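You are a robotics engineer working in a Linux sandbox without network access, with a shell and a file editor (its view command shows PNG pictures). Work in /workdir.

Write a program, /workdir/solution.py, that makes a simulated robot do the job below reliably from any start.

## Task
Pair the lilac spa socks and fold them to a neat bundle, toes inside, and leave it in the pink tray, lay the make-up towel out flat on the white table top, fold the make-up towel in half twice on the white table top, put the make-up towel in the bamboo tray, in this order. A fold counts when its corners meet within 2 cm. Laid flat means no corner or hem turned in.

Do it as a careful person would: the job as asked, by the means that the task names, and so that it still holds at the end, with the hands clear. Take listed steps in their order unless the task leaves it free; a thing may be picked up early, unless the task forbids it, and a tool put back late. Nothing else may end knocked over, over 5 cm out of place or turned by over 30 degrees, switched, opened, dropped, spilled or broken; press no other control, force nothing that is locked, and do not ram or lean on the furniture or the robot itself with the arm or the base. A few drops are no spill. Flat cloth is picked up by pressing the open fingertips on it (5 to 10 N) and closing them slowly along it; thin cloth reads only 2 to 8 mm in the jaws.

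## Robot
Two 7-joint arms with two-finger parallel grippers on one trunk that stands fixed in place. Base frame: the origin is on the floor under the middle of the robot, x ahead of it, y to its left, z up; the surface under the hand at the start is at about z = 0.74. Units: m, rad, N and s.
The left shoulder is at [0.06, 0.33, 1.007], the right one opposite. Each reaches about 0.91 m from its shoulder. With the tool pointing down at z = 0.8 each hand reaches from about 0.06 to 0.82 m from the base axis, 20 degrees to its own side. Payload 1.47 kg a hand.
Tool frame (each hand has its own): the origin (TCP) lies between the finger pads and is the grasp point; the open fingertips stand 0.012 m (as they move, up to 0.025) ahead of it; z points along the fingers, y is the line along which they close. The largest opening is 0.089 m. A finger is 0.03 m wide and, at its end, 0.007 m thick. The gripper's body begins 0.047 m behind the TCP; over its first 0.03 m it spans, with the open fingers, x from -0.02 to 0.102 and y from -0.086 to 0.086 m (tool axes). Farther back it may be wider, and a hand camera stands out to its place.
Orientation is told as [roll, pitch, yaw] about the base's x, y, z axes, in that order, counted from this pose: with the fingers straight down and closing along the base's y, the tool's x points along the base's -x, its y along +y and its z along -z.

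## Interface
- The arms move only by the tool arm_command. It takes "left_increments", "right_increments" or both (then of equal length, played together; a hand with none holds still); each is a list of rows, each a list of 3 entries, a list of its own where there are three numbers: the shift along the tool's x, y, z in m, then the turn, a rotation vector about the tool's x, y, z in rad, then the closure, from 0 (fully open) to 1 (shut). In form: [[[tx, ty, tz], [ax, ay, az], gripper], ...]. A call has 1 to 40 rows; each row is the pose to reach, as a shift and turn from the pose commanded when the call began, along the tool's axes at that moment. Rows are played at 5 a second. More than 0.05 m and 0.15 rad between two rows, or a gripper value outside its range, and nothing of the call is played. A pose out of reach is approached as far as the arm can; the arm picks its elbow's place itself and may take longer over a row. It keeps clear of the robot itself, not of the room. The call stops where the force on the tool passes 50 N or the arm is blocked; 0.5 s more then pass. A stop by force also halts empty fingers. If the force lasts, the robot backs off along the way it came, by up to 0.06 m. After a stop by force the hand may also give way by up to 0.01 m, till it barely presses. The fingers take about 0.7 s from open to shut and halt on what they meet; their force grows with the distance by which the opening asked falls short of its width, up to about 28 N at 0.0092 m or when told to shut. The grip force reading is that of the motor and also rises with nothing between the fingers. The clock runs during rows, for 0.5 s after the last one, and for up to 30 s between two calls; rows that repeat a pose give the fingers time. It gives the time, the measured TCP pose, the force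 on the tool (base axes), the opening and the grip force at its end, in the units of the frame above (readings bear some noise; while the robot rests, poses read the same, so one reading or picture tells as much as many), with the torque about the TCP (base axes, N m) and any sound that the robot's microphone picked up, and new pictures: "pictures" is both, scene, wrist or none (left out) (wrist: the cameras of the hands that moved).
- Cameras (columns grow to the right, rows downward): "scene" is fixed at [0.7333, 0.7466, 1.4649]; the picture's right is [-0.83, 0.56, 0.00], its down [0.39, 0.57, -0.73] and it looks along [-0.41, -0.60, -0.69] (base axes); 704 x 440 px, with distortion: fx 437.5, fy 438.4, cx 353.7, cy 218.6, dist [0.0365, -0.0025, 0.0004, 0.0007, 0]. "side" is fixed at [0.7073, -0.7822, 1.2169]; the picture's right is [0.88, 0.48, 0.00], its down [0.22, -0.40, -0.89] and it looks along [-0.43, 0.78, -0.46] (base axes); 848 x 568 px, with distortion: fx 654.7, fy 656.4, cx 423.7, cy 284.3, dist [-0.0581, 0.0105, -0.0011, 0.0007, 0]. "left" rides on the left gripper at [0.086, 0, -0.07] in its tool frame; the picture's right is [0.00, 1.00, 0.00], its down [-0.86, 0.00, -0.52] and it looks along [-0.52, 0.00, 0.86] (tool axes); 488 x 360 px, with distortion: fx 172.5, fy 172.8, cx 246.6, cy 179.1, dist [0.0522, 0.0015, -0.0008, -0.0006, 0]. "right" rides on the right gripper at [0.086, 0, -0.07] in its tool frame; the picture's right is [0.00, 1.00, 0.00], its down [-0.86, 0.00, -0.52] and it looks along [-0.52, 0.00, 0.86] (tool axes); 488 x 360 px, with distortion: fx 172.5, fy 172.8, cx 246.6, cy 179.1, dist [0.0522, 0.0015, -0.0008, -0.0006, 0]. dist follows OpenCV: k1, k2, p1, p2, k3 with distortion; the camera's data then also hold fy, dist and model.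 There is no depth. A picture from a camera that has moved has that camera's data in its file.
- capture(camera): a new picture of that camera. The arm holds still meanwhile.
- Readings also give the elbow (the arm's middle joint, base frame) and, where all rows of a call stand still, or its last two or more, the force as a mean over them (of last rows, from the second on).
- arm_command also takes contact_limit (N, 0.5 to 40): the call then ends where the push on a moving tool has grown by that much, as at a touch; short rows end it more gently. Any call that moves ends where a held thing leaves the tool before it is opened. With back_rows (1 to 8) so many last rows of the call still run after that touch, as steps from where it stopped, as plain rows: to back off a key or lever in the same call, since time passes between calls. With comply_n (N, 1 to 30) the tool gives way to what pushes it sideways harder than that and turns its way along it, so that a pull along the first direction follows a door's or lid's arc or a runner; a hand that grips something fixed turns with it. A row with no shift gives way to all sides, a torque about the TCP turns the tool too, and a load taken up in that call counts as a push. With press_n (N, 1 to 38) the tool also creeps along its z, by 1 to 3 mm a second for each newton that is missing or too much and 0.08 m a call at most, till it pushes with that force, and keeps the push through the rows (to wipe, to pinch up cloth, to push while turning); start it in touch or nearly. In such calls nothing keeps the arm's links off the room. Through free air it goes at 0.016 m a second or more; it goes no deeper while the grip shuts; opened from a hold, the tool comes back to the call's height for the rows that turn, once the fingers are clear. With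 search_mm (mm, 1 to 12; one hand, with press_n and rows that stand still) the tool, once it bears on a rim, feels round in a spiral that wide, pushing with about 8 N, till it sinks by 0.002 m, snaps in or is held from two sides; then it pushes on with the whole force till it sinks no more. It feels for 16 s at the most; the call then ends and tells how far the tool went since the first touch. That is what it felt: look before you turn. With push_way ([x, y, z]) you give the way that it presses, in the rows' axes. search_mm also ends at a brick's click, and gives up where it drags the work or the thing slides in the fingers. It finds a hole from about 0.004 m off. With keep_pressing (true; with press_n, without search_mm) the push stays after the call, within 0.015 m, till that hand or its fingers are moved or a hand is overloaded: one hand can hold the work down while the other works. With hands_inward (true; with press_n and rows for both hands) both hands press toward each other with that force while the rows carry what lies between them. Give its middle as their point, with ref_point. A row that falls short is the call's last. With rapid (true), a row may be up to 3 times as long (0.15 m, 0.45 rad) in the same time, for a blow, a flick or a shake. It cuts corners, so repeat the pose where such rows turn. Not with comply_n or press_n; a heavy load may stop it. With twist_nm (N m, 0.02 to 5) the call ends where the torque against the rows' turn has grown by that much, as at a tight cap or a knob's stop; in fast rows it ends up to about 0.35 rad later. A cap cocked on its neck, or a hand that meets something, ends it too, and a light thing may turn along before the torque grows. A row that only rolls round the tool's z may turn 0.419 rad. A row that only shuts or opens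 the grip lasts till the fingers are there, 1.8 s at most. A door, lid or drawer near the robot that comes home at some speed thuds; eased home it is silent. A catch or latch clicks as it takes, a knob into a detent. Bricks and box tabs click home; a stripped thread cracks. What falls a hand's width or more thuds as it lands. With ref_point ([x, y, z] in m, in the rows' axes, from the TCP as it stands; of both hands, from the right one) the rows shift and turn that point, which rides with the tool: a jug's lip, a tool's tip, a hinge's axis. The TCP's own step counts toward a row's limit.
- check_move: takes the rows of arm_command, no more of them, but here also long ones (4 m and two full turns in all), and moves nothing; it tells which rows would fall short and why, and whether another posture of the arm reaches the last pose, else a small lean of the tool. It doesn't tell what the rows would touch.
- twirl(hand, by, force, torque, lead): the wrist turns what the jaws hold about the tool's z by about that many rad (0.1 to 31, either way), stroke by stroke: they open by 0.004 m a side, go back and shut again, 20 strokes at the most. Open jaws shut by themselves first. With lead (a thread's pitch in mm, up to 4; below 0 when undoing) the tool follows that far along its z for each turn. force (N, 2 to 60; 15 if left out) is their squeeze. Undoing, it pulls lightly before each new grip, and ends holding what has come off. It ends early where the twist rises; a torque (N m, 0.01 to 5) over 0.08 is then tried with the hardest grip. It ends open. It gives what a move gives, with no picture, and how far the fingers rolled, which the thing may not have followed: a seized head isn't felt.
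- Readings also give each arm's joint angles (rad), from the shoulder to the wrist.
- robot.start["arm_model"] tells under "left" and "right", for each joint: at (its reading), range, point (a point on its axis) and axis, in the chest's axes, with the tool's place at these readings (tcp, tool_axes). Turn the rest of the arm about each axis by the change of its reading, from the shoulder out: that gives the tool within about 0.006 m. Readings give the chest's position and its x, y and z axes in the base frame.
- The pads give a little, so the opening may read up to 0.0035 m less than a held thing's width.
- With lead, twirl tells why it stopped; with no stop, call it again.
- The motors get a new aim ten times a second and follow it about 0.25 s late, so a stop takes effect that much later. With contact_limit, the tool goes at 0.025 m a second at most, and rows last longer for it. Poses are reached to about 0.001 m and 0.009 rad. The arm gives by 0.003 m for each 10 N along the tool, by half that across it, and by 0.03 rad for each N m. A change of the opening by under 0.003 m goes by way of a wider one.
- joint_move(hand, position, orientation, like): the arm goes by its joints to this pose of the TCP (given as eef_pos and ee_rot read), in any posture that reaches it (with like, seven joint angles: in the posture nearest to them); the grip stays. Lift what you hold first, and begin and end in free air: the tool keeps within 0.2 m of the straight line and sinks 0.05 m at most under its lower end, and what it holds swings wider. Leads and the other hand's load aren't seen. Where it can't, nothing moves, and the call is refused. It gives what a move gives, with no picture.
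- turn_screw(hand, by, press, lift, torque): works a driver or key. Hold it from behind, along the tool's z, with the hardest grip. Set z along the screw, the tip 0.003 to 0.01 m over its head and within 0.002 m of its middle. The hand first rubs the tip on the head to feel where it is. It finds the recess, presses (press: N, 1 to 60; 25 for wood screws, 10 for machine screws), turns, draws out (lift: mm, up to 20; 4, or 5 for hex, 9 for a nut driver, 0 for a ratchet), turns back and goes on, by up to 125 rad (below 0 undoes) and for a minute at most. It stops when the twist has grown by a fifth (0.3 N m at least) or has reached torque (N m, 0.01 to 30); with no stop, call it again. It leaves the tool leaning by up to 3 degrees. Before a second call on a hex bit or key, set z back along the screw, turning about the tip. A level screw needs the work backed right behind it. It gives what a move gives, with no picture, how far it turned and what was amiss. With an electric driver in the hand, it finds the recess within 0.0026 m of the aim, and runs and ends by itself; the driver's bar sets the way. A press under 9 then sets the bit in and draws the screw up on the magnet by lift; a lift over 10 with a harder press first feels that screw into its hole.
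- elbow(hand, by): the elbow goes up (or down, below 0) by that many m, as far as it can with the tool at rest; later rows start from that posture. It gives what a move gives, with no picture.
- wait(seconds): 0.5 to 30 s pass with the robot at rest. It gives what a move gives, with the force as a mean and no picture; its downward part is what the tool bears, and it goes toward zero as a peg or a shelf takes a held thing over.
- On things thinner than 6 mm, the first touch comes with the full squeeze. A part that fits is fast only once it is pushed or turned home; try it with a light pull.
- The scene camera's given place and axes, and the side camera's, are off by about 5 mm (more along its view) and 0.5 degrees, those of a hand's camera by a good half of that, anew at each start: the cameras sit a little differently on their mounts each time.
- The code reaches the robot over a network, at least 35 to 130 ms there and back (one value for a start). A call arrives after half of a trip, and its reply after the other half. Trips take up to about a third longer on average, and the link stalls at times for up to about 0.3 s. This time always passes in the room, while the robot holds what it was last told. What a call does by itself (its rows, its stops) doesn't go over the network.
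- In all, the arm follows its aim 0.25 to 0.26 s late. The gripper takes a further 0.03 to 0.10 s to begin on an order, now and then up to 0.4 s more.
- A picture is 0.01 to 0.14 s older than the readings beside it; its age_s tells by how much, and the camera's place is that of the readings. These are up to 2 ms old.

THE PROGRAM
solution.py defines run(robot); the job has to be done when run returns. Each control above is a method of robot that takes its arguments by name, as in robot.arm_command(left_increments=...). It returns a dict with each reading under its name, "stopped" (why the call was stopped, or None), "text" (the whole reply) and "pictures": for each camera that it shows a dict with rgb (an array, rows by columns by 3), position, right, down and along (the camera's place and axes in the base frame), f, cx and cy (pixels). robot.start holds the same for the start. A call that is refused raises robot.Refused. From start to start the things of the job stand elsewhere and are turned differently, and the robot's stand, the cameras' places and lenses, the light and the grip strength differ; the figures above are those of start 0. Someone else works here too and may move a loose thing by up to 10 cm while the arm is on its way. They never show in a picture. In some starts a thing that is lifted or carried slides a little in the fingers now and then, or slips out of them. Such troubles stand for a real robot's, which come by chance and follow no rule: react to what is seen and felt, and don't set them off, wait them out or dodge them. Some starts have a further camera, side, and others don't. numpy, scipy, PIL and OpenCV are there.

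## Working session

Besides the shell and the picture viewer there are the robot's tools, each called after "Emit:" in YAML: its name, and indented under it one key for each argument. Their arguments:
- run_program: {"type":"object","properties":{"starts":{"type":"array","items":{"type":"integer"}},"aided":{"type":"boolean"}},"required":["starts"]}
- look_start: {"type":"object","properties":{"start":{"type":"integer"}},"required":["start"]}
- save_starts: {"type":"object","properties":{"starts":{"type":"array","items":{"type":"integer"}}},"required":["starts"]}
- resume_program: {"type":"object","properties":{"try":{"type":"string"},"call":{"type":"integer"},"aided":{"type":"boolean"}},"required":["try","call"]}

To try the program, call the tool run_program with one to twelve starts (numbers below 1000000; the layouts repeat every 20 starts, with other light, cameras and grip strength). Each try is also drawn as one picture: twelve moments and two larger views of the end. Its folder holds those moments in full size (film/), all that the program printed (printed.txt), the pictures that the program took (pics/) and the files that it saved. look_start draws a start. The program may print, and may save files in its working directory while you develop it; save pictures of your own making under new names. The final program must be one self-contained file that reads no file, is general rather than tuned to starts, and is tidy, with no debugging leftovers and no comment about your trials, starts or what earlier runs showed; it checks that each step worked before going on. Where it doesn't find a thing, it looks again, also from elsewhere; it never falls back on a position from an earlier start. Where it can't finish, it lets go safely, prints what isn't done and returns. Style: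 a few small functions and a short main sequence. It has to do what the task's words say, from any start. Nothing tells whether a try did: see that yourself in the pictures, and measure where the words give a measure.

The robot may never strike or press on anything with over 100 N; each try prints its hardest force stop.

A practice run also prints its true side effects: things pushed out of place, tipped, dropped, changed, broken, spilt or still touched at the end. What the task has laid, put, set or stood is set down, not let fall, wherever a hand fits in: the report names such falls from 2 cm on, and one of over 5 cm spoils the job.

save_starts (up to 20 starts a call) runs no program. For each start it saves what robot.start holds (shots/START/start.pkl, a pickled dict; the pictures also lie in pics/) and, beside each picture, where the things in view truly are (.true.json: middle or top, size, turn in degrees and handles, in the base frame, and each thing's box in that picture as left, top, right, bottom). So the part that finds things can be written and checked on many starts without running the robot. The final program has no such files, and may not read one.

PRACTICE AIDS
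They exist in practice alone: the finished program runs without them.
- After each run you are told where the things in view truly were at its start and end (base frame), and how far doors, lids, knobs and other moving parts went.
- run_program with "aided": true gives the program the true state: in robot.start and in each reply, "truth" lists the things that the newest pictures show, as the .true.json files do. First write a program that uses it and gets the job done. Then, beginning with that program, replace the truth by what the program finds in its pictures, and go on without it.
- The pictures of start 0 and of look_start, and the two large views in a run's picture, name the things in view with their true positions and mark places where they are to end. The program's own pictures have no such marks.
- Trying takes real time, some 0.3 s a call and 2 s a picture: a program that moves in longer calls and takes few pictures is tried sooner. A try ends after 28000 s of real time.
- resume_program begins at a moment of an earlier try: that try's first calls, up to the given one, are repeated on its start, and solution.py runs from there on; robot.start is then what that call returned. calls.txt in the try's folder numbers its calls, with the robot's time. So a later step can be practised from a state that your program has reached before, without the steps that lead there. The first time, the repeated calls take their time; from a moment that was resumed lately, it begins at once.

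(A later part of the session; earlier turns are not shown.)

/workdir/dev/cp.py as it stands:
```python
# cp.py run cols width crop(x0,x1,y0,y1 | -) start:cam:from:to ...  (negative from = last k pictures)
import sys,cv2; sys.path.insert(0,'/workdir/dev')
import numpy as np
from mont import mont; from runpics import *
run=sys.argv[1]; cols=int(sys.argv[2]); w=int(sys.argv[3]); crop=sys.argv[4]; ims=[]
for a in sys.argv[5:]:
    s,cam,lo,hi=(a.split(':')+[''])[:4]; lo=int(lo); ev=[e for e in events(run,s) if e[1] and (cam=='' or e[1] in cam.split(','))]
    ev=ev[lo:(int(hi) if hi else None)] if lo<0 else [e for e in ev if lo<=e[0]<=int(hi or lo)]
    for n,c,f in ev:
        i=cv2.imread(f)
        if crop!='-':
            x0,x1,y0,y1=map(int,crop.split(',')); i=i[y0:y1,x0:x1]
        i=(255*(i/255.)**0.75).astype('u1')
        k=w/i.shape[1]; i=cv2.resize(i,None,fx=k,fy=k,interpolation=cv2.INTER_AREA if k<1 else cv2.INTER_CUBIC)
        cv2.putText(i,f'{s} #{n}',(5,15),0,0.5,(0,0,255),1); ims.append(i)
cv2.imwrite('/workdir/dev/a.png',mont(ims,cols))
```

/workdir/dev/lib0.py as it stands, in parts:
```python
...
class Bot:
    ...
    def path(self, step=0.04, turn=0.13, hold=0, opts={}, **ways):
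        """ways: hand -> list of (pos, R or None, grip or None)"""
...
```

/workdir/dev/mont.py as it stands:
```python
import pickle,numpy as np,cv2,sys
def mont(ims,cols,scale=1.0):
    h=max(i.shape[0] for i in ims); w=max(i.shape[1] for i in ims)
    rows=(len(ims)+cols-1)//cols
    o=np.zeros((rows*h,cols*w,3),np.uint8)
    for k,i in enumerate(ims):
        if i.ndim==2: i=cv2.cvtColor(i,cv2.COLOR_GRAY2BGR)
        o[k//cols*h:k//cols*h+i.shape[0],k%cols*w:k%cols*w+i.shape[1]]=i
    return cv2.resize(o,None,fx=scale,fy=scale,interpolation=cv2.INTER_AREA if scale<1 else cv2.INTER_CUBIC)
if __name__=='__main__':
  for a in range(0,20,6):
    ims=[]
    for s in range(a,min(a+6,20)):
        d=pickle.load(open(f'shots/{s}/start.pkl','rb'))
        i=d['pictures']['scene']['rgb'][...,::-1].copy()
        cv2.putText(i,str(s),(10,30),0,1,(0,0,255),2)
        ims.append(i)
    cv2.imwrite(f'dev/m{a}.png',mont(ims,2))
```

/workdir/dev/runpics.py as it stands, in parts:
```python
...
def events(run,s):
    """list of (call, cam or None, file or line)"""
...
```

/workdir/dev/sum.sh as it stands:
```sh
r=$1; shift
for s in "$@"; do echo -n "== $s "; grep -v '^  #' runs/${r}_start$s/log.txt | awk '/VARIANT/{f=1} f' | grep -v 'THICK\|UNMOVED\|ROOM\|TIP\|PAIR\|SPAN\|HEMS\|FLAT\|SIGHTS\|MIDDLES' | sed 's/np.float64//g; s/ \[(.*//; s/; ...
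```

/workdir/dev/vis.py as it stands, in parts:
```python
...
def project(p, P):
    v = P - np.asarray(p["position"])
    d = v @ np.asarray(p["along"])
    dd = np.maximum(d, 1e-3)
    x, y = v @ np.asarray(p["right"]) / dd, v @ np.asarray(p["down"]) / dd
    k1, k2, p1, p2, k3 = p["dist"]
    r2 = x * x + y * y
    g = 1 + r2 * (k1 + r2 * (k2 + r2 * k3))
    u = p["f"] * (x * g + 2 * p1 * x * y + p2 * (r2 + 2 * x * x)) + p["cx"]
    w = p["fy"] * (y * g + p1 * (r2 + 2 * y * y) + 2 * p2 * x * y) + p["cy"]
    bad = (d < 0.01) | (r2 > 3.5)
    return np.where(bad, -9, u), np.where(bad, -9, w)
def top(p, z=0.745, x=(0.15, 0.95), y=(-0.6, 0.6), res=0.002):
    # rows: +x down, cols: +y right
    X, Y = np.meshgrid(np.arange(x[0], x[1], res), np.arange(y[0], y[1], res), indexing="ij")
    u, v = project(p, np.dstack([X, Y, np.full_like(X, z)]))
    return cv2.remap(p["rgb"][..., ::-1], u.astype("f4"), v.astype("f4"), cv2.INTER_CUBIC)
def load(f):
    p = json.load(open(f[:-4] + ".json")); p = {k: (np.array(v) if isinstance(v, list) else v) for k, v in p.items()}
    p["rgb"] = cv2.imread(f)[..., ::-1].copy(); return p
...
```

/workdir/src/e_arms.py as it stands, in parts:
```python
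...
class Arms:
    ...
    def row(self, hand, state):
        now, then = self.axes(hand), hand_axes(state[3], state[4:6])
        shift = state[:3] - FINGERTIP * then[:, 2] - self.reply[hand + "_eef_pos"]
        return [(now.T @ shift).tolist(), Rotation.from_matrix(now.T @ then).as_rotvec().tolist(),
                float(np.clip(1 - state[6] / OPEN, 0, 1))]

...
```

Emit:
run_program:
  starts: [142,157,159,146,154,151,155,150,141,153,140,145]
  aided: true

```text
start 142: the program ran to its end; ended at 813 s after 443 calls; force stops 0; side effects: spa towel is still touched; picture: runs/015_start142/film.png
truly, at the start (base frame, m): pink tray top [0.41, 0.383, 0.746], turned -92.0 degrees; lilac spa sock middle [0.633, 0.057, 0.743]; lilac spa sock middle [0.376, 0.061, 0.743]; make-up towel middle [0.399, -0.264, 0.761]; white table top top [0.634, -0.05, 0.74], turned -90.0 degrees; bamboo tray top [0.836, 0.583, 0.746], turned 107.0 degrees; folded blue t-shirt middle [0.438, -0.534, 0.769], turned -89.0 degrees; folded grey t-shirt middle [0.455, -0.529, 0.749], turned -91.0 degrees; green t-shirt middle [0.762, -0.49, 0.785]; pink tray middle [0.41, 0.383, 0.757], turned -92.0 degrees
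truly, at the end (base frame, m): pink tray top [0.41, 0.383, 0.746], turned -92.0 degrees; lilac spa sock middle [0.406, 0.38, 0.758]; lilac spa sock middle [0.408, 0.375, 0.758]; make-up towel middle [0.514, -0.062, 0.747]; white table top top [0.634, -0.05, 0.74], turned -90.0 degrees; bamboo tray top [0.836, 0.583, 0.746], turned 107.0 degrees; pink tray middle [0.41, 0.383, 0.757], turned -92.0 degrees; folded grey t-shirt middle [0.455, -0.529, 0.749], turned -91.0 degrees; folded blue t-shirt middle [0.438, -0.534, 0.769], turned -89.0 degrees; green t-shirt middle [0.762, -0.49, 0.785]
socks True
capped

start 157: the program ran to its end; ended at 624 s after 347 calls; force stops 0; side effects: none; picture: runs/015_start157/film.png
truly, at the start (base frame, m): pink tray top [0.384, 0.408, 0.746], turned -78.0 degrees; lilac spa sock middle [0.534, 0.021, 0.743]; lilac spa sock middle [0.325, 0.04, 0.743]; make-up towel middle [0.37, -0.287, 0.761]; white table top top [0.584, -0.1, 0.74], turned -90.0 degrees; bamboo tray top [0.781, 0.485, 0.746], turned -16.0 degrees; pink tray middle [0.384, 0.408, 0.757], turned -78.0 degrees
truly, at the end (base frame, m): pink tray top [0.384, 0.408, 0.746], turned -78.0 degrees; lilac spa sock middle [0.388, 0.418, 0.761]; lilac spa sock middle [0.384, 0.415, 0.76]; make-up towel middle [0.553, 0.087, 0.765]; white table top top [0.584, -0.1, 0.74], turned -90.0 degrees; bamboo tray top [0.781, 0.485, 0.746], turned -16.0 degrees; bamboo tray middle [0.781, 0.485, 0.757], turned -16.0 degrees; folded blue t-shirt middle [0.388, -0.584, 0.769], turned -89.0 degrees; pink tray middle [0.384, 0.408, 0.757], turned -78.0 degrees
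socks True
fetched back
capped

start 159: the program ran to its end; ended at 511 s after 292 calls; force stops 0; side effects: none; picture: runs/015_start159/film.png
truly, at the start (base frame, m): pink tray top [0.452, 0.338, 0.746], turned -124.0 degrees; lilac spa sock middle [0.584, -0.031, 0.743]; lilac spa sock middle [0.423, -0.034, 0.743]; make-up towel middle [0.38, -0.348, 0.762]; white table top top [0.634, -0.15, 0.74], turned -90.0 degrees; bamboo tray top [0.813, 0.493, 0.746], turned 33.0 degrees; pink tray middle [0.452, 0.338, 0.757], turned -124.0 degrees
truly, at the end (base frame, m): pink tray top [0.452, 0.338, 0.746], turned -124.0 degrees; lilac spa sock middle [0.459, 0.339, 0.761]; lilac spa sock middle [0.455, 0.341, 0.76]; make-up towel middle [0.605, 0.087, 0.764]; white table top top [0.634, -0.15, 0.74], turned -90.0 degrees; bamboo tray top [0.813, 0.493, 0.746], turned 33.0 degrees; bamboo tray middle [0.813, 0.493, 0.757], turned 33.0 degrees; pink tray middle [0.452, 0.338, 0.757], turned -124.0 degrees
socks True
fetched back
capped

start 146: the program ran to its end; ended at 529 s after 299 calls; force stops 0; side effects: none; picture: runs/015_start146/film.png
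truly, at the start (base frame, m): pink tray top [0.354, 0.369, 0.746], turned -76.0 degrees; lilac spa sock middle [0.583, 0.002, 0.743]; lilac spa sock middle [0.325, 0.031, 0.743]; make-up towel middle [0.367, -0.295, 0.761]; white table top top [0.584, -0.1, 0.74], turned -90.0 degrees; bamboo tray top [0.797, 0.491, 0.746], turned -117.0 degrees; pink tray middle [0.354, 0.369, 0.757], turned -76.0 degrees
truly, at the end (base frame, m): pink tray top [0.354, 0.369, 0.746], turned -76.0 degrees; lilac spa sock middle [0.355, 0.362, 0.759]; lilac spa sock middle [0.354, 0.361, 0.758]; make-up towel middle [0.821, 0.502, 0.76]; white table top top [0.584, -0.1, 0.74], turned -90.0 degrees; bamboo tray top [0.797, 0.491, 0.746], turned -117.0 degrees; bamboo tray middle [0.797, 0.491, 0.757], turned -117.0 degrees; folded blue t-shirt middle [0.388, -0.584, 0.769], turned -89.0 degrees
socks True
(-1, 0.0, 'D55 C50') True

start 154: the program ran to its end; ended at 651 s after 381 calls; force stops 0; side effects: spa towel on the floor; picture: runs/015_start154/film.png
truly, at the start (base frame, m): pink tray top [0.34, 0.474, 0.746], turned -106.0 degrees; lilac spa sock middle [0.283, 0.133, 0.743]; lilac spa sock middle [0.559, 0.155, 0.743]; make-up towel middle [0.373, -0.199, 0.762]; white table top top [0.584, 0.0, 0.74], turned -90.0 degrees; bamboo tray top [0.704, 0.654, 0.746], turned -81.0 degrees; pink tray middle [0.34, 0.474, 0.757], turned -106.0 degrees
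truly, at the end (base frame, m): pink tray top [0.34, 0.474, 0.746], turned -106.0 degrees; lilac spa sock middle [0.346, 0.461, 0.759]; lilac spa sock middle [0.342, 0.46, 0.761]; make-up towel middle [0.123, 0.738, 0.02]; white table top top [0.584, 0.0, 0.74], turned -90.0 degrees; bamboo tray top [0.704, 0.654, 0.746], turned -81.0 degrees; folded blue t-shirt middle [0.388, -0.484, 0.769], turned -89.0 degrees; pink tray middle [0.34, 0.474, 0.757], turned -106.0 degrees; folded grey t-shirt middle [0.405, -0.479, 0.749], turned -91.0 degrees
socks True
fetched back
capped

start 151: the program ran to its end; ended at 892 s after 507 calls; force stops 0; side effects: none; picture: runs/015_start151/film.png
truly, at the start (base frame, m): pink tray top [0.315, 0.428, 0.746], turned -95.0 degrees; lilac spa sock middle [0.584, 0.079, 0.742]; lilac spa sock middle [0.573, 0.105, 0.744]; make-up towel middle [0.332, -0.243, 0.761]; white table top top [0.584, -0.05, 0.74], turned -90.0 degrees; bamboo tray top [0.569, 0.425, 0.746], turned -90.0 degrees; pink tray middle [0.315, 0.428, 0.757], turned -95.0 degrees; bamboo tray middle [0.569, 0.425, 0.757], turned -90.0 degrees
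truly, at the end (base frame, m): pink tray top [0.315, 0.428, 0.746], turned -95.0 degrees; lilac spa sock middle [0.309, 0.435, 0.764]; lilac spa sock middle [0.319, 0.43, 0.763]; make-up towel middle [0.559, 0.086, 0.765]; white table top top [0.584, -0.05, 0.74], turned -90.0 degrees; bamboo tray top [0.569, 0.425, 0.746], turned -90.0 degrees; bamboo tray middle [0.569, 0.425, 0.757], turned -90.0 degrees; pink tray middle [0.315, 0.428, 0.757], turned -95.0 degrees; folded blue t-shirt middle [0.388, -0.534, 0.769], turned -89.0 degrees; folded grey t-shirt middle [0.405, -0.529, 0.749], turned -91.0 degrees
socks True
fetched back
capped

start 155: the program ran to its end; ended at 641 s after 366 calls; force stops 0; side effects: none; picture: runs/015_start155/film.png
truly, at the start (base frame, m): pink tray top [0.32, 0.311, 0.746], turned -92.0 degrees; lilac spa sock middle [0.534, -0.043, 0.742]; lilac spa sock middle [0.574, 0.002, 0.744]; make-up towel middle [0.315, -0.356, 0.761]; white table top top [0.584, -0.15, 0.74], turned -90.0 degrees; bamboo tray top [0.764, 0.478, 0.746], turned -105.0 degrees; pink tray middle [0.32, 0.311, 0.757], turned -92.0 degrees
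truly, at the end (base frame, m): pink tray top [0.32, 0.311, 0.746], turned -92.0 degrees; lilac spa sock middle [0.324, 0.315, 0.761]; lilac spa sock middle [0.318, 0.315, 0.76]; make-up towel middle [0.616, 0.096, 0.765]; white table top top [0.584, -0.15, 0.74], turned -90.0 degrees; bamboo tray top [0.753, 0.48, 0.746], turned -104.0 degrees; bamboo tray middle [0.753, 0.48, 0.757], turned -104.0 degrees
socks True
fetched back
capped

start 150: the program ran to its end; ended at 905 s after 494 calls; force stops 0; side effects: spa towel is still touched; picture: runs/015_start150/film.png
truly, at the start (base frame, m): pink tray top [0.35, 0.438, 0.746], turned -88.0 degrees; lilac spa sock middle [0.341, 0.145, 0.743]; lilac spa sock middle [0.585, 0.097, 0.743]; make-up towel middle [0.422, -0.197, 0.762]; white table top top [0.634, 0.0, 0.74], turned -90.0 degrees; bamboo tray top [0.619, 0.475, 0.746], turned -90.0 degrees; pink tray middle [0.35, 0.438, 0.757], turned -88.0 degrees; folded blue t-shirt middle [0.438, -0.484, 0.769], turned -89.0 degrees; bamboo tray middle [0.619, 0.475, 0.757], turned -90.0 degrees; folded grey t-shirt middle [0.455, -0.479, 0.749], turned -91.0 degrees
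truly, at the end (base frame, m): pink tray top [0.35, 0.438, 0.746], turned -88.0 degrees; lilac spa sock middle [0.358, 0.427, 0.759]; lilac spa sock middle [0.359, 0.429, 0.758]; make-up towel middle [0.521, -0.012, 0.752]; white table top top [0.634, 0.0, 0.74], turned -90.0 degrees; bamboo tray top [0.619, 0.475, 0.746], turned -90.0 degrees; pink tray middle [0.35, 0.438, 0.757], turned -88.0 degrees
socks True
capped

start 141: the program ran to its end; ended at 606 s after 351 calls; force stops 0; side effects: none; picture: runs/015_start141/film.png
truly, at the start (base frame, m): pink tray top [0.357, 0.403, 0.746], turned -109.0 degrees; lilac spa sock middle [0.535, 0.038, 0.743]; lilac spa sock middle [0.373, 0.011, 0.743]; make-up towel middle [0.355, -0.297, 0.761]; white table top top [0.584, -0.1, 0.74], turned -90.0 degrees; bamboo tray top [0.772, 0.425, 0.746], turned -84.0 degrees; pink tray middle [0.357, 0.403, 0.757], turned -109.0 degrees; folded blue t-shirt middle [0.388, -0.584, 0.769], turned -89.0 degrees; folded grey t-shirt middle [0.405, -0.579, 0.749], turned -91.0 degrees
truly, at the end (base frame, m): pink tray top [0.357, 0.403, 0.746], turned -109.0 degrees; lilac spa sock middle [0.361, 0.411, 0.76]; lilac spa sock middle [0.358, 0.408, 0.76]; make-up towel middle [0.591, 0.082, 0.767]; white table top top [0.584, -0.1, 0.74], turned -90.0 degrees; bamboo tray top [0.772, 0.425, 0.746], turned -84.0 degrees; bamboo tray middle [0.772, 0.425, 0.757], turned -84.0 degrees; folded blue t-shirt middle [0.388, -0.584, 0.769], turned -89.0 degrees
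socks True
fetched back
capped

start 153: the program ran to its end; ended at 505 s after 314 calls; force stops 0; side effects: none; picture: runs/015_start153/film.png
truly, at the start (base frame, m): pink tray top [0.371, 0.422, 0.746], turned -86.0 degrees; lilac spa sock middle [0.423, 0.071, 0.743]; lilac spa sock middle [0.584, 0.036, 0.743]; make-up towel middle [0.407, -0.253, 0.761]; white table top top [0.634, -0.05, 0.74], turned -90.0 degrees; bamboo tray top [0.619, 0.425, 0.746], turned -90.0 degrees; pink tray middle [0.371, 0.422, 0.757], turned -86.0 degrees; bamboo tray middle [0.619, 0.425, 0.757], turned -90.0 degrees
truly, at the end (base frame, m): pink tray top [0.371, 0.422, 0.746], turned -86.0 degrees; lilac spa sock middle [0.376, 0.425, 0.76]; lilac spa sock middle [0.378, 0.424, 0.759]; make-up towel middle [0.481, 0.011, 0.754]; white table top top [0.634, -0.05, 0.74], turned -90.0 degrees; bamboo tray top [0.619, 0.425, 0.746], turned -90.0 degrees; bamboo tray middle [0.619, 0.425, 0.757], turned -90.0 degrees; pink tray middle [0.371, 0.422, 0.757], turned -86.0 degrees; folded blue t-shirt middle [0.438, -0.534, 0.769], turned -89.0 degrees; folded grey t-shirt middle [0.455, -0.529, 0.749], turned -91.0 degrees
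socks True
fetched back
capped

start 140: the program ran to its end; ended at 741 s after 418 calls; force stops 0; side effects: none; picture: runs/015_start140/film.png
truly, at the start (base frame, m): pink tray top [0.316, 0.382, 0.746], turned -83.0 degrees; lilac spa sock middle [0.583, -0.013, 0.743]; lilac spa sock middle [0.325, 0.016, 0.743]; make-up towel middle [0.328, -0.29, 0.761]; white table top top [0.584, -0.1, 0.74], turned -90.0 degrees; bamboo tray top [0.569, 0.375, 0.746], turned -90.0 degrees; folded blue t-shirt middle [0.388, -0.584, 0.769], turned -89.0 degrees; green t-shirt middle [0.712, -0.54, 0.785]; folded grey t-shirt middle [0.405, -0.579, 0.749], turned -91.0 degrees; pink tray middle [0.316, 0.382, 0.757], turned -83.0 degrees
truly, at the end (base frame, m): pink tray top [0.316, 0.382, 0.746], turned -83.0 degrees; lilac spa sock middle [0.317, 0.384, 0.762]; lilac spa sock middle [0.316, 0.385, 0.76]; make-up towel middle [0.557, -0.117, 0.748]; white table top top [0.584, -0.1, 0.74], turned -90.0 degrees; bamboo tray top [0.569, 0.375, 0.746], turned -90.0 degrees
socks True
capped

start 145: the program ran to its end; ended at 887 s after 503 calls; force stops 0; side effects: none; picture: runs/015_start145/film.png
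truly, at the start (base frame, m): pink tray top [0.332, 0.287, 0.746], turned -92.0 degrees; lilac spa sock middle [0.373, -0.049, 0.743]; lilac spa sock middle [0.584, -0.047, 0.743]; make-up towel middle [0.348, -0.364, 0.762]; white table top top [0.584, -0.15, 0.74], turned -90.0 degrees; bamboo tray top [0.574, 0.326, 0.746], turned -91.0 degrees; pink tray middle [0.332, 0.287, 0.757], turned -92.0 degrees; bamboo tray middle [0.574, 0.326, 0.757], turned -91.0 degrees; folded blue t-shirt middle [0.388, -0.634, 0.769], turned -89.0 degrees; folded grey t-shirt middle [0.405, -0.629, 0.749], turned -91.0 degrees
truly, at the end (base frame, m): pink tray top [0.332, 0.287, 0.746], turned -92.0 degrees; lilac spa sock middle [0.333, 0.279, 0.759]; lilac spa sock middle [0.331, 0.278, 0.761]; make-up towel middle [0.428, -0.141, 0.748]; white table top top [0.584, -0.15, 0.74], turned -90.0 degrees; bamboo tray top [0.574, 0.326, 0.746], turned -91.0 degrees; pink tray middle [0.332, 0.287, 0.757], turned -92.0 degrees; folded blue t-shirt middle [0.388, -0.634, 0.769], turned -89.0 degrees; folded grey t-shirt middle [0.405, -0.629, 0.749], turned -91.0 degrees; bamboo tray middle [0.574, 0.326, 0.757], turned -91.0 degrees; green t-shirt middle [0.712, -0.59, 0.785]
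socks True
capped
```

```bash
cd /workdir; sed -i 's/SIGHTS\\|MIDDLES/SIGHT\\|INSPECT\\|OBLIQUE\\|BARE\\|TRAY wood [01]/' dev/sum.sh; sh dev/sum.sh 015 142 157 159 146 154 151 155 150 141 153 140 145
```

```text
== 142 VARIANT (1, 0.0, 'D45')|92 0 0.0325 0.21 0.205 0.75|M|163 0 0.1244 0.453 0.299 0.92|184 0 0.1285 0.454 0.298 0.95|210 1 0.0673 0.299 0.234 0.96|245 2 0.0461 0.264 0.237 0.73|M|MISHAP no long hem of the towel shows|314 0 0.0458 0.459 0.14 0.71|M|397 0 0.1268 0.453 0.3 0.93|423 1 0.067 0.297 0.233 0.97|
== 157 VARIANT (-1, 0.003, 'C50')|93 0 0.0329 0.214 0.205 0.75|M|175 0 0.062 0.451 0.252 0.54|M|236 0 0.1304 0.452 0.296 0.98|262 1 0.0655 0.294 0.23 0.97|297 2 0.0347 0.229 0.155 0.98|SIDE C50 0|TRAY wood end [0.784 0.484] 0.0 [0.226, 0.17, 0.843, 0.032]|EMPTY [0.82  0.466]|
== 159 VARIANT (1, 0.003, 'C50 D45')|92 0 0.0317 0.211 0.202 0.74|M|150 0 0.1285 0.449 0.299 0.96|176 1 0.067 0.298 0.23 0.98|210 2 0.0363 0.231 0.163 0.96|SIDE C50 0|243 V 0.0356 0.223 0.182 0.88|SIDE D45 1|TRAY wood end [0.808 0.492] 0.0 [0.252, 0.17, 0.787, 0.034]|EMPTY [0.824 0.502]|
== 146 VARIANT (-1, 0.0, 'D55 C50')|91 0 0.0318 0.212 0.198 0.76|M|174 0 0.1295 0.45 0.299 0.96|200 1 0.0665 0.298 0.226 0.99|235 2 0.0342 0.227 0.154 0.98|SIDE D55 0|266 V 0.0341 0.222 0.157 0.98|SIDE C50 1|TRAY wood end [0.8   0.488] 0.0 [0.231, 0.174, 0.924, 0.037]|
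== 154 VARIANT (1, 0.0, 'B50 D55')|113 0 0.0321 0.21 0.201 0.76|M|172 0 0.1264 0.454 0.302 0.92|193 0 0.1307 0.46 0.292 0.97|219 1 0.0659 0.294 0.232 0.96|254 2 0.0333 0.228 0.15 0.97|SIDE B50 0|286 V 0.0321 0.222 0.154 0.94|SIDE D55 1|TRAY wood end [0.1   0.688] 0.0 [0.07, 0.036, 0.868, 0.002]|EMPTY [0.1   0.678]|EMPTY [0.1   0.678]|EMPTY [0.1   0.676]|EMPTY [0.1  0.68]|
== 151 VARIANT (-1, 0.003, 'D45 A60 C50')|132 0 0.0304 0.203 0.195 0.77|M|192 0 0.1272 0.45 0.299 0.94|218 1 0.0658 0.298 0.225 0.98|253 2 0.0419 0.249 0.227 0.74|M|313 0 0.1199 0.449 0.299 0.89|334 0 0.1294 0.454 0.297 0.96|360 1 0.0655 0.297 0.227 0.97|395 2 0.0353 0.225 0.161 0.97|SIDE D45 0|426 V 0.0348 0.224 0.16 0.97|SIDE A60 1|458 V 0.0286 0.214 0.158 0.85|SIDE C50 2|TRAY wood end [0.572 0.424] 0.0 [0.245, 0.173, 0.76, 0.032]|EMPTY [0.568 0.412]|
== 155 VARIANT (1, 0.003, 'C50 D35 B50')|108 0 0.0341 0.219 0.211 0.74|M|191 0 0.1289 0.452 0.301 0.95|218 1 0.0659 0.298 0.226 0.98|252 2 0.0354 0.226 0.16 0.98|SIDE C50 0|284 V 0.0344 0.216 0.175 0.91|SIDE D35 1|315 V 0.0377 0.231 0.202 0.81|SIDE B50 2|TRAY wood end [0.764 0.48 ] 0.0 [0.217, 0.215, 0.831, 0.039]|EMPTY [0.76  0.462]|
== 150 VARIANT (-1, 0.0, 'D35 C40 D45')|113 0 0.0332 0.215 0.207 0.75|M|MISHAP the fingers caught no cloth|165 0 0.0764 0.506 0.252 0.6|M|224 0 0.1286 0.455 0.3 0.94|250 1 0.0663 0.296 0.233 0.96|288 2 0.0412 0.251 0.216 0.76|M|MISHAP no long hem of the towel shows|345 0 0.0639 0.423 0.277 0.55|M|429 0 0.1283 0.459 0.294 0.95|455 1 0.067 0.302 0.229 0.97|490 2 0.0464 0.261 0.247 0.72|
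== 141 VARIANT (1, 0.0, 'D55 B50 C60')|94 0 0.0327 0.214 0.202 0.76|M|154 0 0.1288 0.455 0.297 0.95|180 1 0.0651 0.296 0.226 0.97|MISHAP the towel has been moved|206 2 0.0651 0.298 0.227 0.96|238 2 0.0349 0.228 0.158 0.97|SIDE D55 0|270 V 0.0395 0.225 0.201 0.88|SIDE B50 1|302 V 0.0392 0.233 0.214 0.79|SIDE C60 2|TRAY wood end [0.776 0.428] 0.0 [0.21, 0.194, 0.774, 0.032]|EMPTY [0.774 0.446]|
== 153 VARIANT (-1, 0.003, 'C60 D45 D55')|93 0 0.033 0.208 0.207 0.76|M|164 0 0.1279 0.454 0.299 0.94|190 1 0.0656 0.294 0.229 0.98|225 2 0.0348 0.227 0.158 0.97|SIDE C60 0|257 V 0.0341 0.223 0.16 0.96|SIDE D45 1|288 V 0.0351 0.218 0.188 0.86|SIDE D55 2|MISHAP out of reach|
== 140 VARIANT (1, 0.003, 'D45 C50 A60')|93 0 0.0334 0.224 0.199 0.75|M|164 0 0.1265 0.448 0.298 0.95|186 0 0.1278 0.448 0.296 0.96|212 1 0.0643 0.299 0.224 0.96|247 2 0.0384 0.243 0.215 0.73|M|MISHAP no long hem of the towel shows|316 0 0.0358 0.453 0.105 0.75|M|399 0 0.0907 0.424 0.289 0.74|
== 145 VARIANT (-1, 0.0, 'C40 D55 D35')|92 0 0.0313 0.207 0.198 0.76|M|174 0 0.1225 0.444 0.301 0.92|195 0 0.1285 0.446 0.301 0.96|221 1 0.0631 0.297 0.22 0.97|MISHAP the towel has been moved|247 2 0.0632 0.296 0.22 0.97|279 2 0.0346 0.22 0.158 1.0|SIDE C40 0|MISHAP out of reach|308 2 0.0268 0.186 0.17 0.85|M|367 0 0.1168 0.442 0.298 0.89|388 0 0.1285 0.446 0.302 0.95|409 0 0.1264 0.446 0.296 0.96|435 1 0.0641 0.299 0.223 0.96|470 2 0.0401 0.242 0.231 0.72|
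```

```bash
cd /workdir; cat > dev/f2.py <<'E'
import re,sys
for s in sys.argv[2:]:
    L=open(f'/workdir/runs/{sys.argv[1]}_start{s}/log.txt').read().split('VARIANT')[1].split('\n')
    for i,l in enumerate(L):
        if l.startswith('THICK') and l.split()[2]=='0.0' and L[i+1].startswith('  #'):
            th=[L[i-1].split()[1],l.split()[1]]
            nxt=[m for m in L[i:] if m.startswith('LOOK')]
            w=[re.findall(r'w=(\S+) g=(\S+)',m) for m in L[i+1:i+12] if ' arm ' in m][:4]
            print(s,L[i+1].split()[0],th,' | '.join(' '.join(f'{1000*float(a):.1f}/{float(b):.0f}' for a,b in x) for x in w),'->',nxt[0][5:40] if nxt else '')
E
python dev/f2.py 015 142 157 159 146 154 151 155 150 141 153 140 145; python dev/cp.py 015 4 480 - 142:left,right:233:236 151:left,right:241:244 150:left,right:276:279 146:left,right:223:226
```

```text
142 #196 ['0.0048', '0.0044'] 7.3/3 6.9/6 | 4.3/28 6.7/5 | 4.3/28 6.7/4 | 4.3/28 6.7/4 -> 210 1 0.0673 0.299 0.234 0.96 [(90,
142 #230 ['0.0075', '0.008'] 8.6/24 7.0/4 | 8.6/23 4.6/28 | 8.6/24 4.6/27 | 8.1/22 4.6/28 -> 245 2 0.0461 0.264 0.237 0.73 [(93,
142 #409 ['0.0045', '0.0047'] 6.3/4 6.5/4 | 6.3/4 6.0/4 | 6.3/4 6.0/4 | 6.3/3 6.0/4 -> 423 1 0.067 0.297 0.233 0.97 [(93, 
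142 #443 ['0.0072', '0.0079'] 8.8/24 8.3/6 -> 
157 #248 ['0.0047', '0.0046'] 6.3/4 7.0/4 | 6.3/4 6.3/3 | 6.3/5 6.3/3 | 6.3/3 6.3/2 -> 262 1 0.0655 0.294 0.23 0.97 [(99, 
157 #282 ['0.0071', '0.0075'] 8.7/25 10.8/17 | 8.6/25 7.3/19 | 8.6/24 7.3/19 | 8.2/23 6.8/18 -> 297 2 0.0347 0.229 0.155 0.98 [(85,
159 #162 ['0.0053', '0.0049'] 8.2/3 8.0/3 | 4.4/22 4.7/24 | 4.4/22 4.7/24 | 4.4/22 4.7/23 -> 176 1 0.067 0.298 0.23 0.98 [(93, 1
159 #196 ['0.0076', '0.0074'] 8.9/25 10.7/23 | 8.9/25 9.6/20 | 8.9/25 9.3/20 | 8.4/25 8.8/18 -> 210 2 0.0363 0.231 0.163 0.96 [(99,
146 #186 ['0.0048', '0.0047'] 8.1/3 6.5/5 | 4.2/26 6.6/4 | 4.2/26 6.6/4 | 4.2/26 6.6/4 -> 200 1 0.0665 0.298 0.226 0.99 [(94,
146 #220 ['0.0066', '0.0078'] 8.7/26 9.9/27 | 8.7/26 9.9/26 | 8.7/26 9.3/26 | 8.4/24 8.6/24 -> 235 2 0.0342 0.227 0.154 0.98 [(91,
154 #205 ['0.0048', '0.0046'] 8.0/3 8.2/3 | 4.3/20 4.8/20 | 4.3/20 4.8/21 | 4.3/20 4.8/20 -> 219 1 0.0659 0.294 0.232 0.96 [(100
154 #239 ['0.0072', '0.0079'] 8.7/4 8.5/18 | 8.0/3 8.5/18 | 8.0/2 8.5/18 | 4.8/21 7.4/17 -> 254 2 0.0333 0.228 0.15 0.97 [(101,
151 #204 ['0.0045', '0.0047'] 7.3/5 6.0/7 | 6.8/3 6.0/6 | 6.8/4 6.0/6 | 6.5/3 4.5/28 -> 218 1 0.0658 0.298 0.225 0.98 [(93,
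151 #238 ['0.0073', '0.0079'] 8.7/26 4.9/28 | 8.7/25 4.9/28 | 8.7/26 4.9/27 | 7.9/25 4.4/28 -> 253 2 0.0419 0.249 0.227 0.74 [(85,
151 #346 ['0.0048', '0.0047'] 5.8/5 7.1/4 | 5.8/5 6.9/3 | 5.8/4 6.9/3 | 5.8/5 6.9/2 -> 360 1 0.0655 0.297 0.227 0.97 [(97,
151 #380 ['0.0073', '0.008'] 8.8/29 10.9/28 | 8.8/28 9.3/26 | 8.8/28 9.3/26 | 7.9/28 8.8/24 -> 395 2 0.0353 0.225 0.161 0.97 [(94,
155 #203 ['0.0052', '0.0048'] 6.6/4 6.1/5 | 5.9/4 5.9/4 | 5.9/4 5.9/4 | 5.9/3 5.9/4 -> 218 1 0.0659 0.298 0.226 0.98 [(92,
155 #238 ['0.0076', '0.0078'] 8.8/16 11.6/19 | 8.8/17 7.3/16 | 8.8/16 7.3/16 | 8.6/15 7.3/16 -> 252 2 0.0354 0.226 0.16 0.98 [(95, 
150 #236 ['0.0047', '0.0044'] 7.1/4 8.2/4 | 4.4/28 4.4/27 | 4.4/28 4.4/27 | 4.4/28 4.4/27 -> 250 1 0.0663 0.296 0.233 0.96 [(95,
150 #272 ['0.0075', '0.008'] 7.8/26 8.1/6 | 7.0/26 6.7/3 | 7.0/26 6.7/3 | 6.9/25 4.5/28 -> 288 2 0.0412 0.251 0.216 0.76 [(91,
150 #441 ['0.0047', '0.0046'] 7.2/3 8.1/3 | 4.3/28 4.1/26 | 4.3/28 4.7/26 | 4.3/28 4.4/26 -> 455 1 0.067 0.302 0.229 0.97 [(94, 
150 #475 ['0.007', '0.008'] 8.9/24 8.0/3 | 8.9/24 4.5/24 | 8.9/24 4.5/25 | 8.4/22 4.5/24 -> 490 2 0.0464 0.261 0.247 0.72 [(78,
141 #166 ['0.0049', '0.0045'] 6.0/7 4.5/22 | 4.5/22 4.5/22 | 4.5/22 4.5/22 | 4.5/23 4.5/22 -> 180 1 0.0651 0.296 0.226 0.97 [(94,
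141 #224 ['0.0079', '0.008'] 7.5/21 9.6/22 | 7.5/21 9.0/22 | 7.5/21 9.0/21 | 6.8/20 8.7/20 -> 238 2 0.0349 0.228 0.158 0.97 [(96,
153 #176 ['0.0048', '0.0045'] 7.4/4 7.1/4 | 6.8/3 6.7/3 | 6.8/3 6.7/3 | 6.8/2 6.7/3 -> 190 1 0.0656 0.294 0.229 0.98 [(97,
153 #210 ['0.0069', '0.0076'] 9.0/25 10.2/23 | 9.0/25 10.2/23 | 9.1/25 9.6/23 | 8.4/24 9.2/21 -> 225 2 0.0348 0.227 0.158 0.97 [(90,
140 #198 ['0.0053', '0.0046'] 8.4/4 8.6/3 | 4.5/24 4.7/24 | 4.5/24 4.7/24 | 4.5/24 4.7/23 -> 212 1 0.0643 0.299 0.224 0.96 [(90,
140 #232 ['0.0079', '0.0076'] 8.5/27 4.4/27 | 8.5/27 4.4/27 | 8.5/27 4.4/27 | 7.9/27 4.4/27 -> 247 2 0.0384 0.243 0.215 0.73 [(97,
145 #207 ['0.0058', '0.0046'] 6.4/6 6.9/4 | 5.9/4 6.4/3 | 5.9/4 6.4/4 | 5.9/4 6.4/4 -> 221 1 0.0631 0.297 0.22 0.97 [(95, 
145 #265 ['0.0077', '0.0077'] 9.4/27 9.2/26 | 8.8/27 9.2/26 | 8.8/27 9.2/27 | 8.6/26 8.4/25 -> 279 2 0.0346 0.22 0.158 1.0 [(91, 4
145 #421 ['0.005', '0.0042'] 6.8/6 7.2/3 | 5.8/4 4.2/28 | 5.8/4 4.2/28 | 5.8/4 4.2/28 -> 435 1 0.0641 0.299 0.223 0.96 [(95,
145 #455 ['0.0075', '0.0077'] 8.9/25 6.8/9 | 8.9/25 6.0/7 | 8.9/24 6.0/6 | 8.3/24 6.0/6 -> 470 2 0.0401 0.242 0.231 0.72 [(89,
```

View /workdir/dev/a.png

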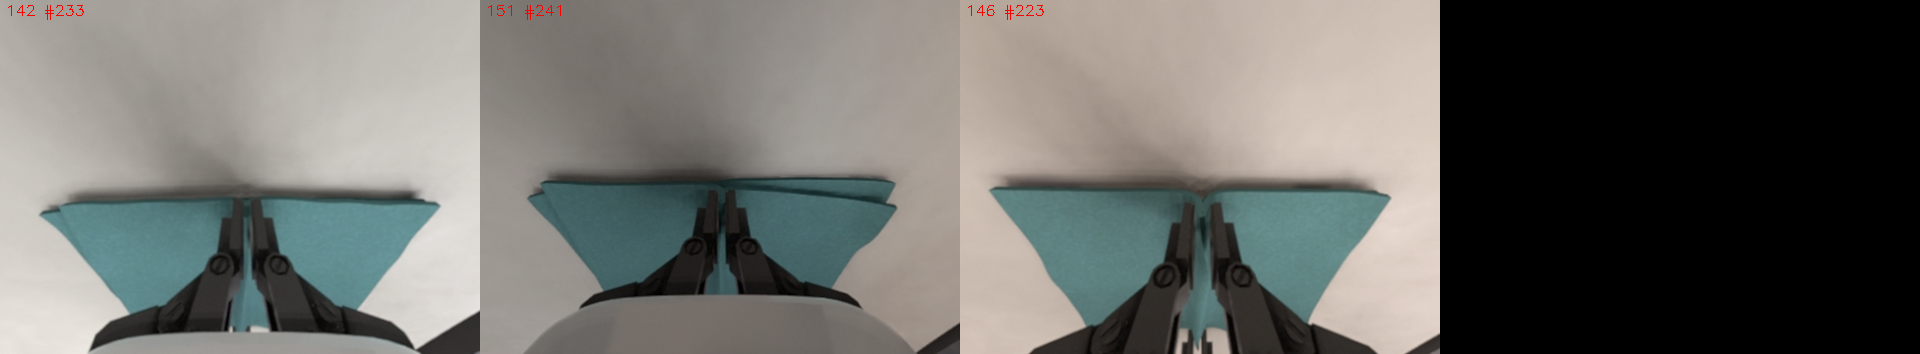

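```bash
cd /workdir; cat > dev/seq.py <<'E'
# seq.py run cols starts... : rectified inspections (above, oblique) of the quarter fold at each stage, and the tray
import sys; sys.path.insert(0,'/workdir/dev')
from vis import *; from mont import mont; from runpics import *
run=sys.argv[1]; cols=int(sys.argv[2]); ims=[]
def fin(i,t):
    i=(255*(i/255.)**0.7).astype('u1'); i=cv2.addWeighted(i,2,cv2.GaussianBlur(i,(0,0),3),-1,0); cv2.putText(i,t,(5,15),0,0.5,(255,0,0),1); return i
for s in sys.argv[3:]:
    last={}; row=[]; pend=[]
    for n,c,l in events(run,s):
        if c: last[c]=l
        elif l.startswith('SIGHT'): pend=[]; sg=last['left']
        elif l.startswith('INSPECT'): pend=[(last['right'],eval(l[8:]))]
        elif l.startswith('SIDE'):
            f,(x,y)=pend[0]; i=top(load(f),0.747,(x-0.2,x+0.2),(y-0.07,y+0.27),0.002).astype(int)
            m=(i[...,1]-i[...,2]>25)&(i[...,0]-i[...,2]>25); sgn=1 if np.nonzero(m)[0].mean()>100 else -1
            xc=x+sgn*0.075
            i=top(load(f),0.747,(xc-0.125,xc+0.125),(y-0.04,y+0.26),0.001)[:250,:300]; cv2.line(i,(10,30),(30,30),(0,0,255),2)
            row.append(fin(i,f'{s} before {l[5:8]}'))
        elif l.startswith('TRAY wood end'):
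            x,y=map(float,l.split('[')[1].split(']')[0].split())
            row.append(fin(top(load(last['left']),0.76,(x-0.15,x+0.15),(y-0.18,y+0.18),0.0012)[:250,:300],f'{s} tray'))
    ims+=row
cv2.imwrite('/workdir/dev/a.png',mont(ims,cols))
E
python dev/seq.py 015 6 157 159 146 154 151 155 141 153 145
```

```text
(no output)
```

View /workdir/dev/a.png

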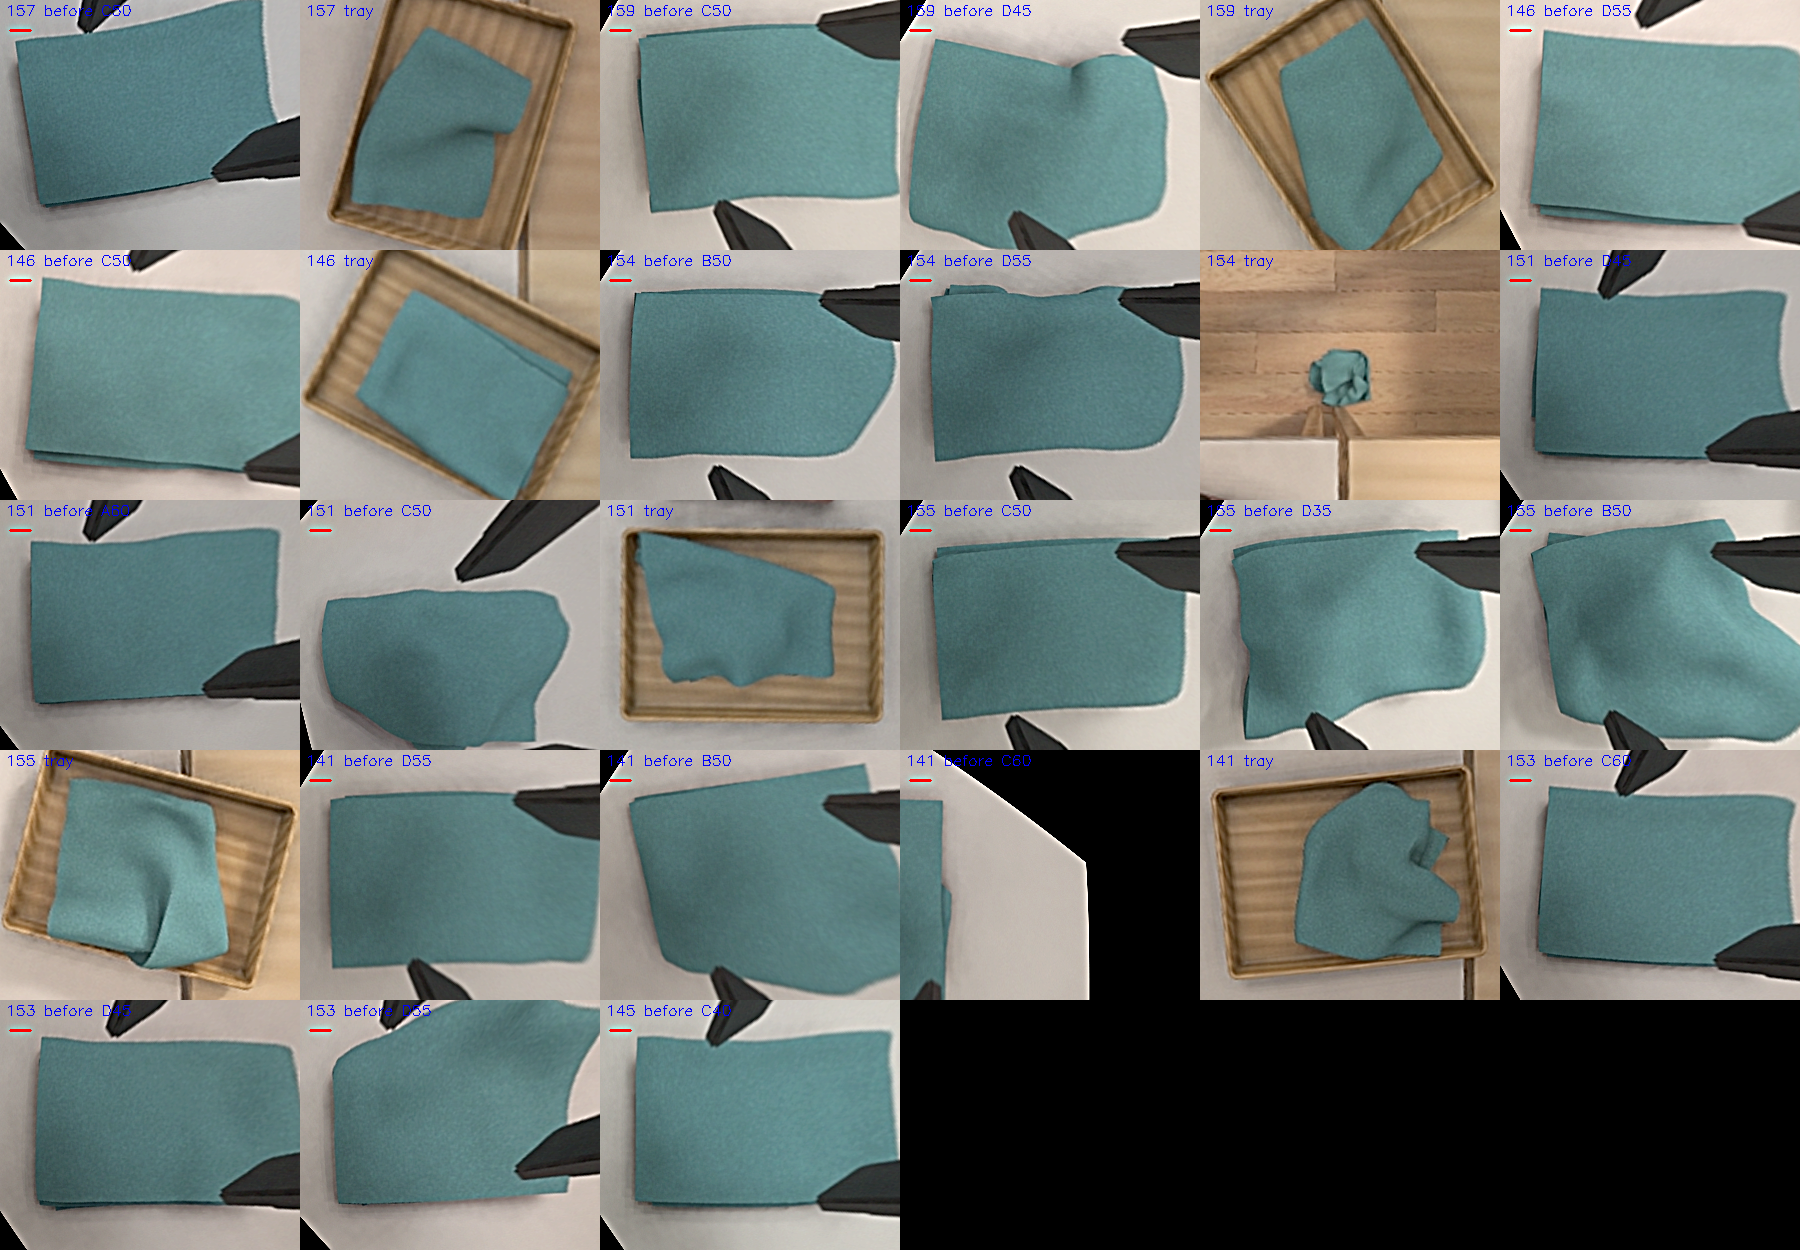

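```bash
cd /workdir; cat > dev/fl.py <<'E'
# fl.py run start:k ... : pictures during the k-th stow, cropped round the hand
import sys,re; sys.path.insert(0,'/workdir/dev')
from vis import *; from mont import mont; from runpics import *
run=sys.argv[1]; ims=[]
for a in sys.argv[2:]:
    s,k=a.split(':'); on=False; row=[]; name=''; th=False
    L={int(m.group(1)):eval(m.group(2)) for m in re.finditer(r'#(\d+) .*?L p=(\[.*?\])',open(f'/workdir/runs/{run}_start{s}/log.txt').read())}
    for n,c,l in events(run,s):
        if not c and l.startswith('SIDE'): on=l.split()[2]==k; name=l.split()[1]; th=False
        elif not c and l.startswith('THICK'): th=True
        elif on and th and c and len(row)<6:
            p=load(l); i=p['rgb'][...,::-1]
            if c in('side','scene'):
                P=np.array(L[max(m for m in L if m<n)])-[0,0,0.07 if len(row)==3 else 0]; u,v=project(p,P); r=int(0.2*p['f']/np.linalg.norm(P-p['position']))
                i=cv2.getRectSubPix(np.ascontiguousarray(i),(2*r,int(1.6*r)),(float(u),float(v)))
            i=cv2.resize(i,(320,256),interpolation=cv2.INTER_CUBIC); i=(255*(i/255.)**0.7).astype('u1'); cv2.putText(i,f'{s} {name} #{n}',(5,15),0,0.5,(0,0,255),1); row.append(i)
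    ims+=row+[row[0]*0]*(6-len(row))
cv2.imwrite('/workdir/dev/a.png',mont(ims,6))
E
python dev/fl.py 015 146:0 151:0 141:0 153:1 154:0
```

```text
(no output)
```

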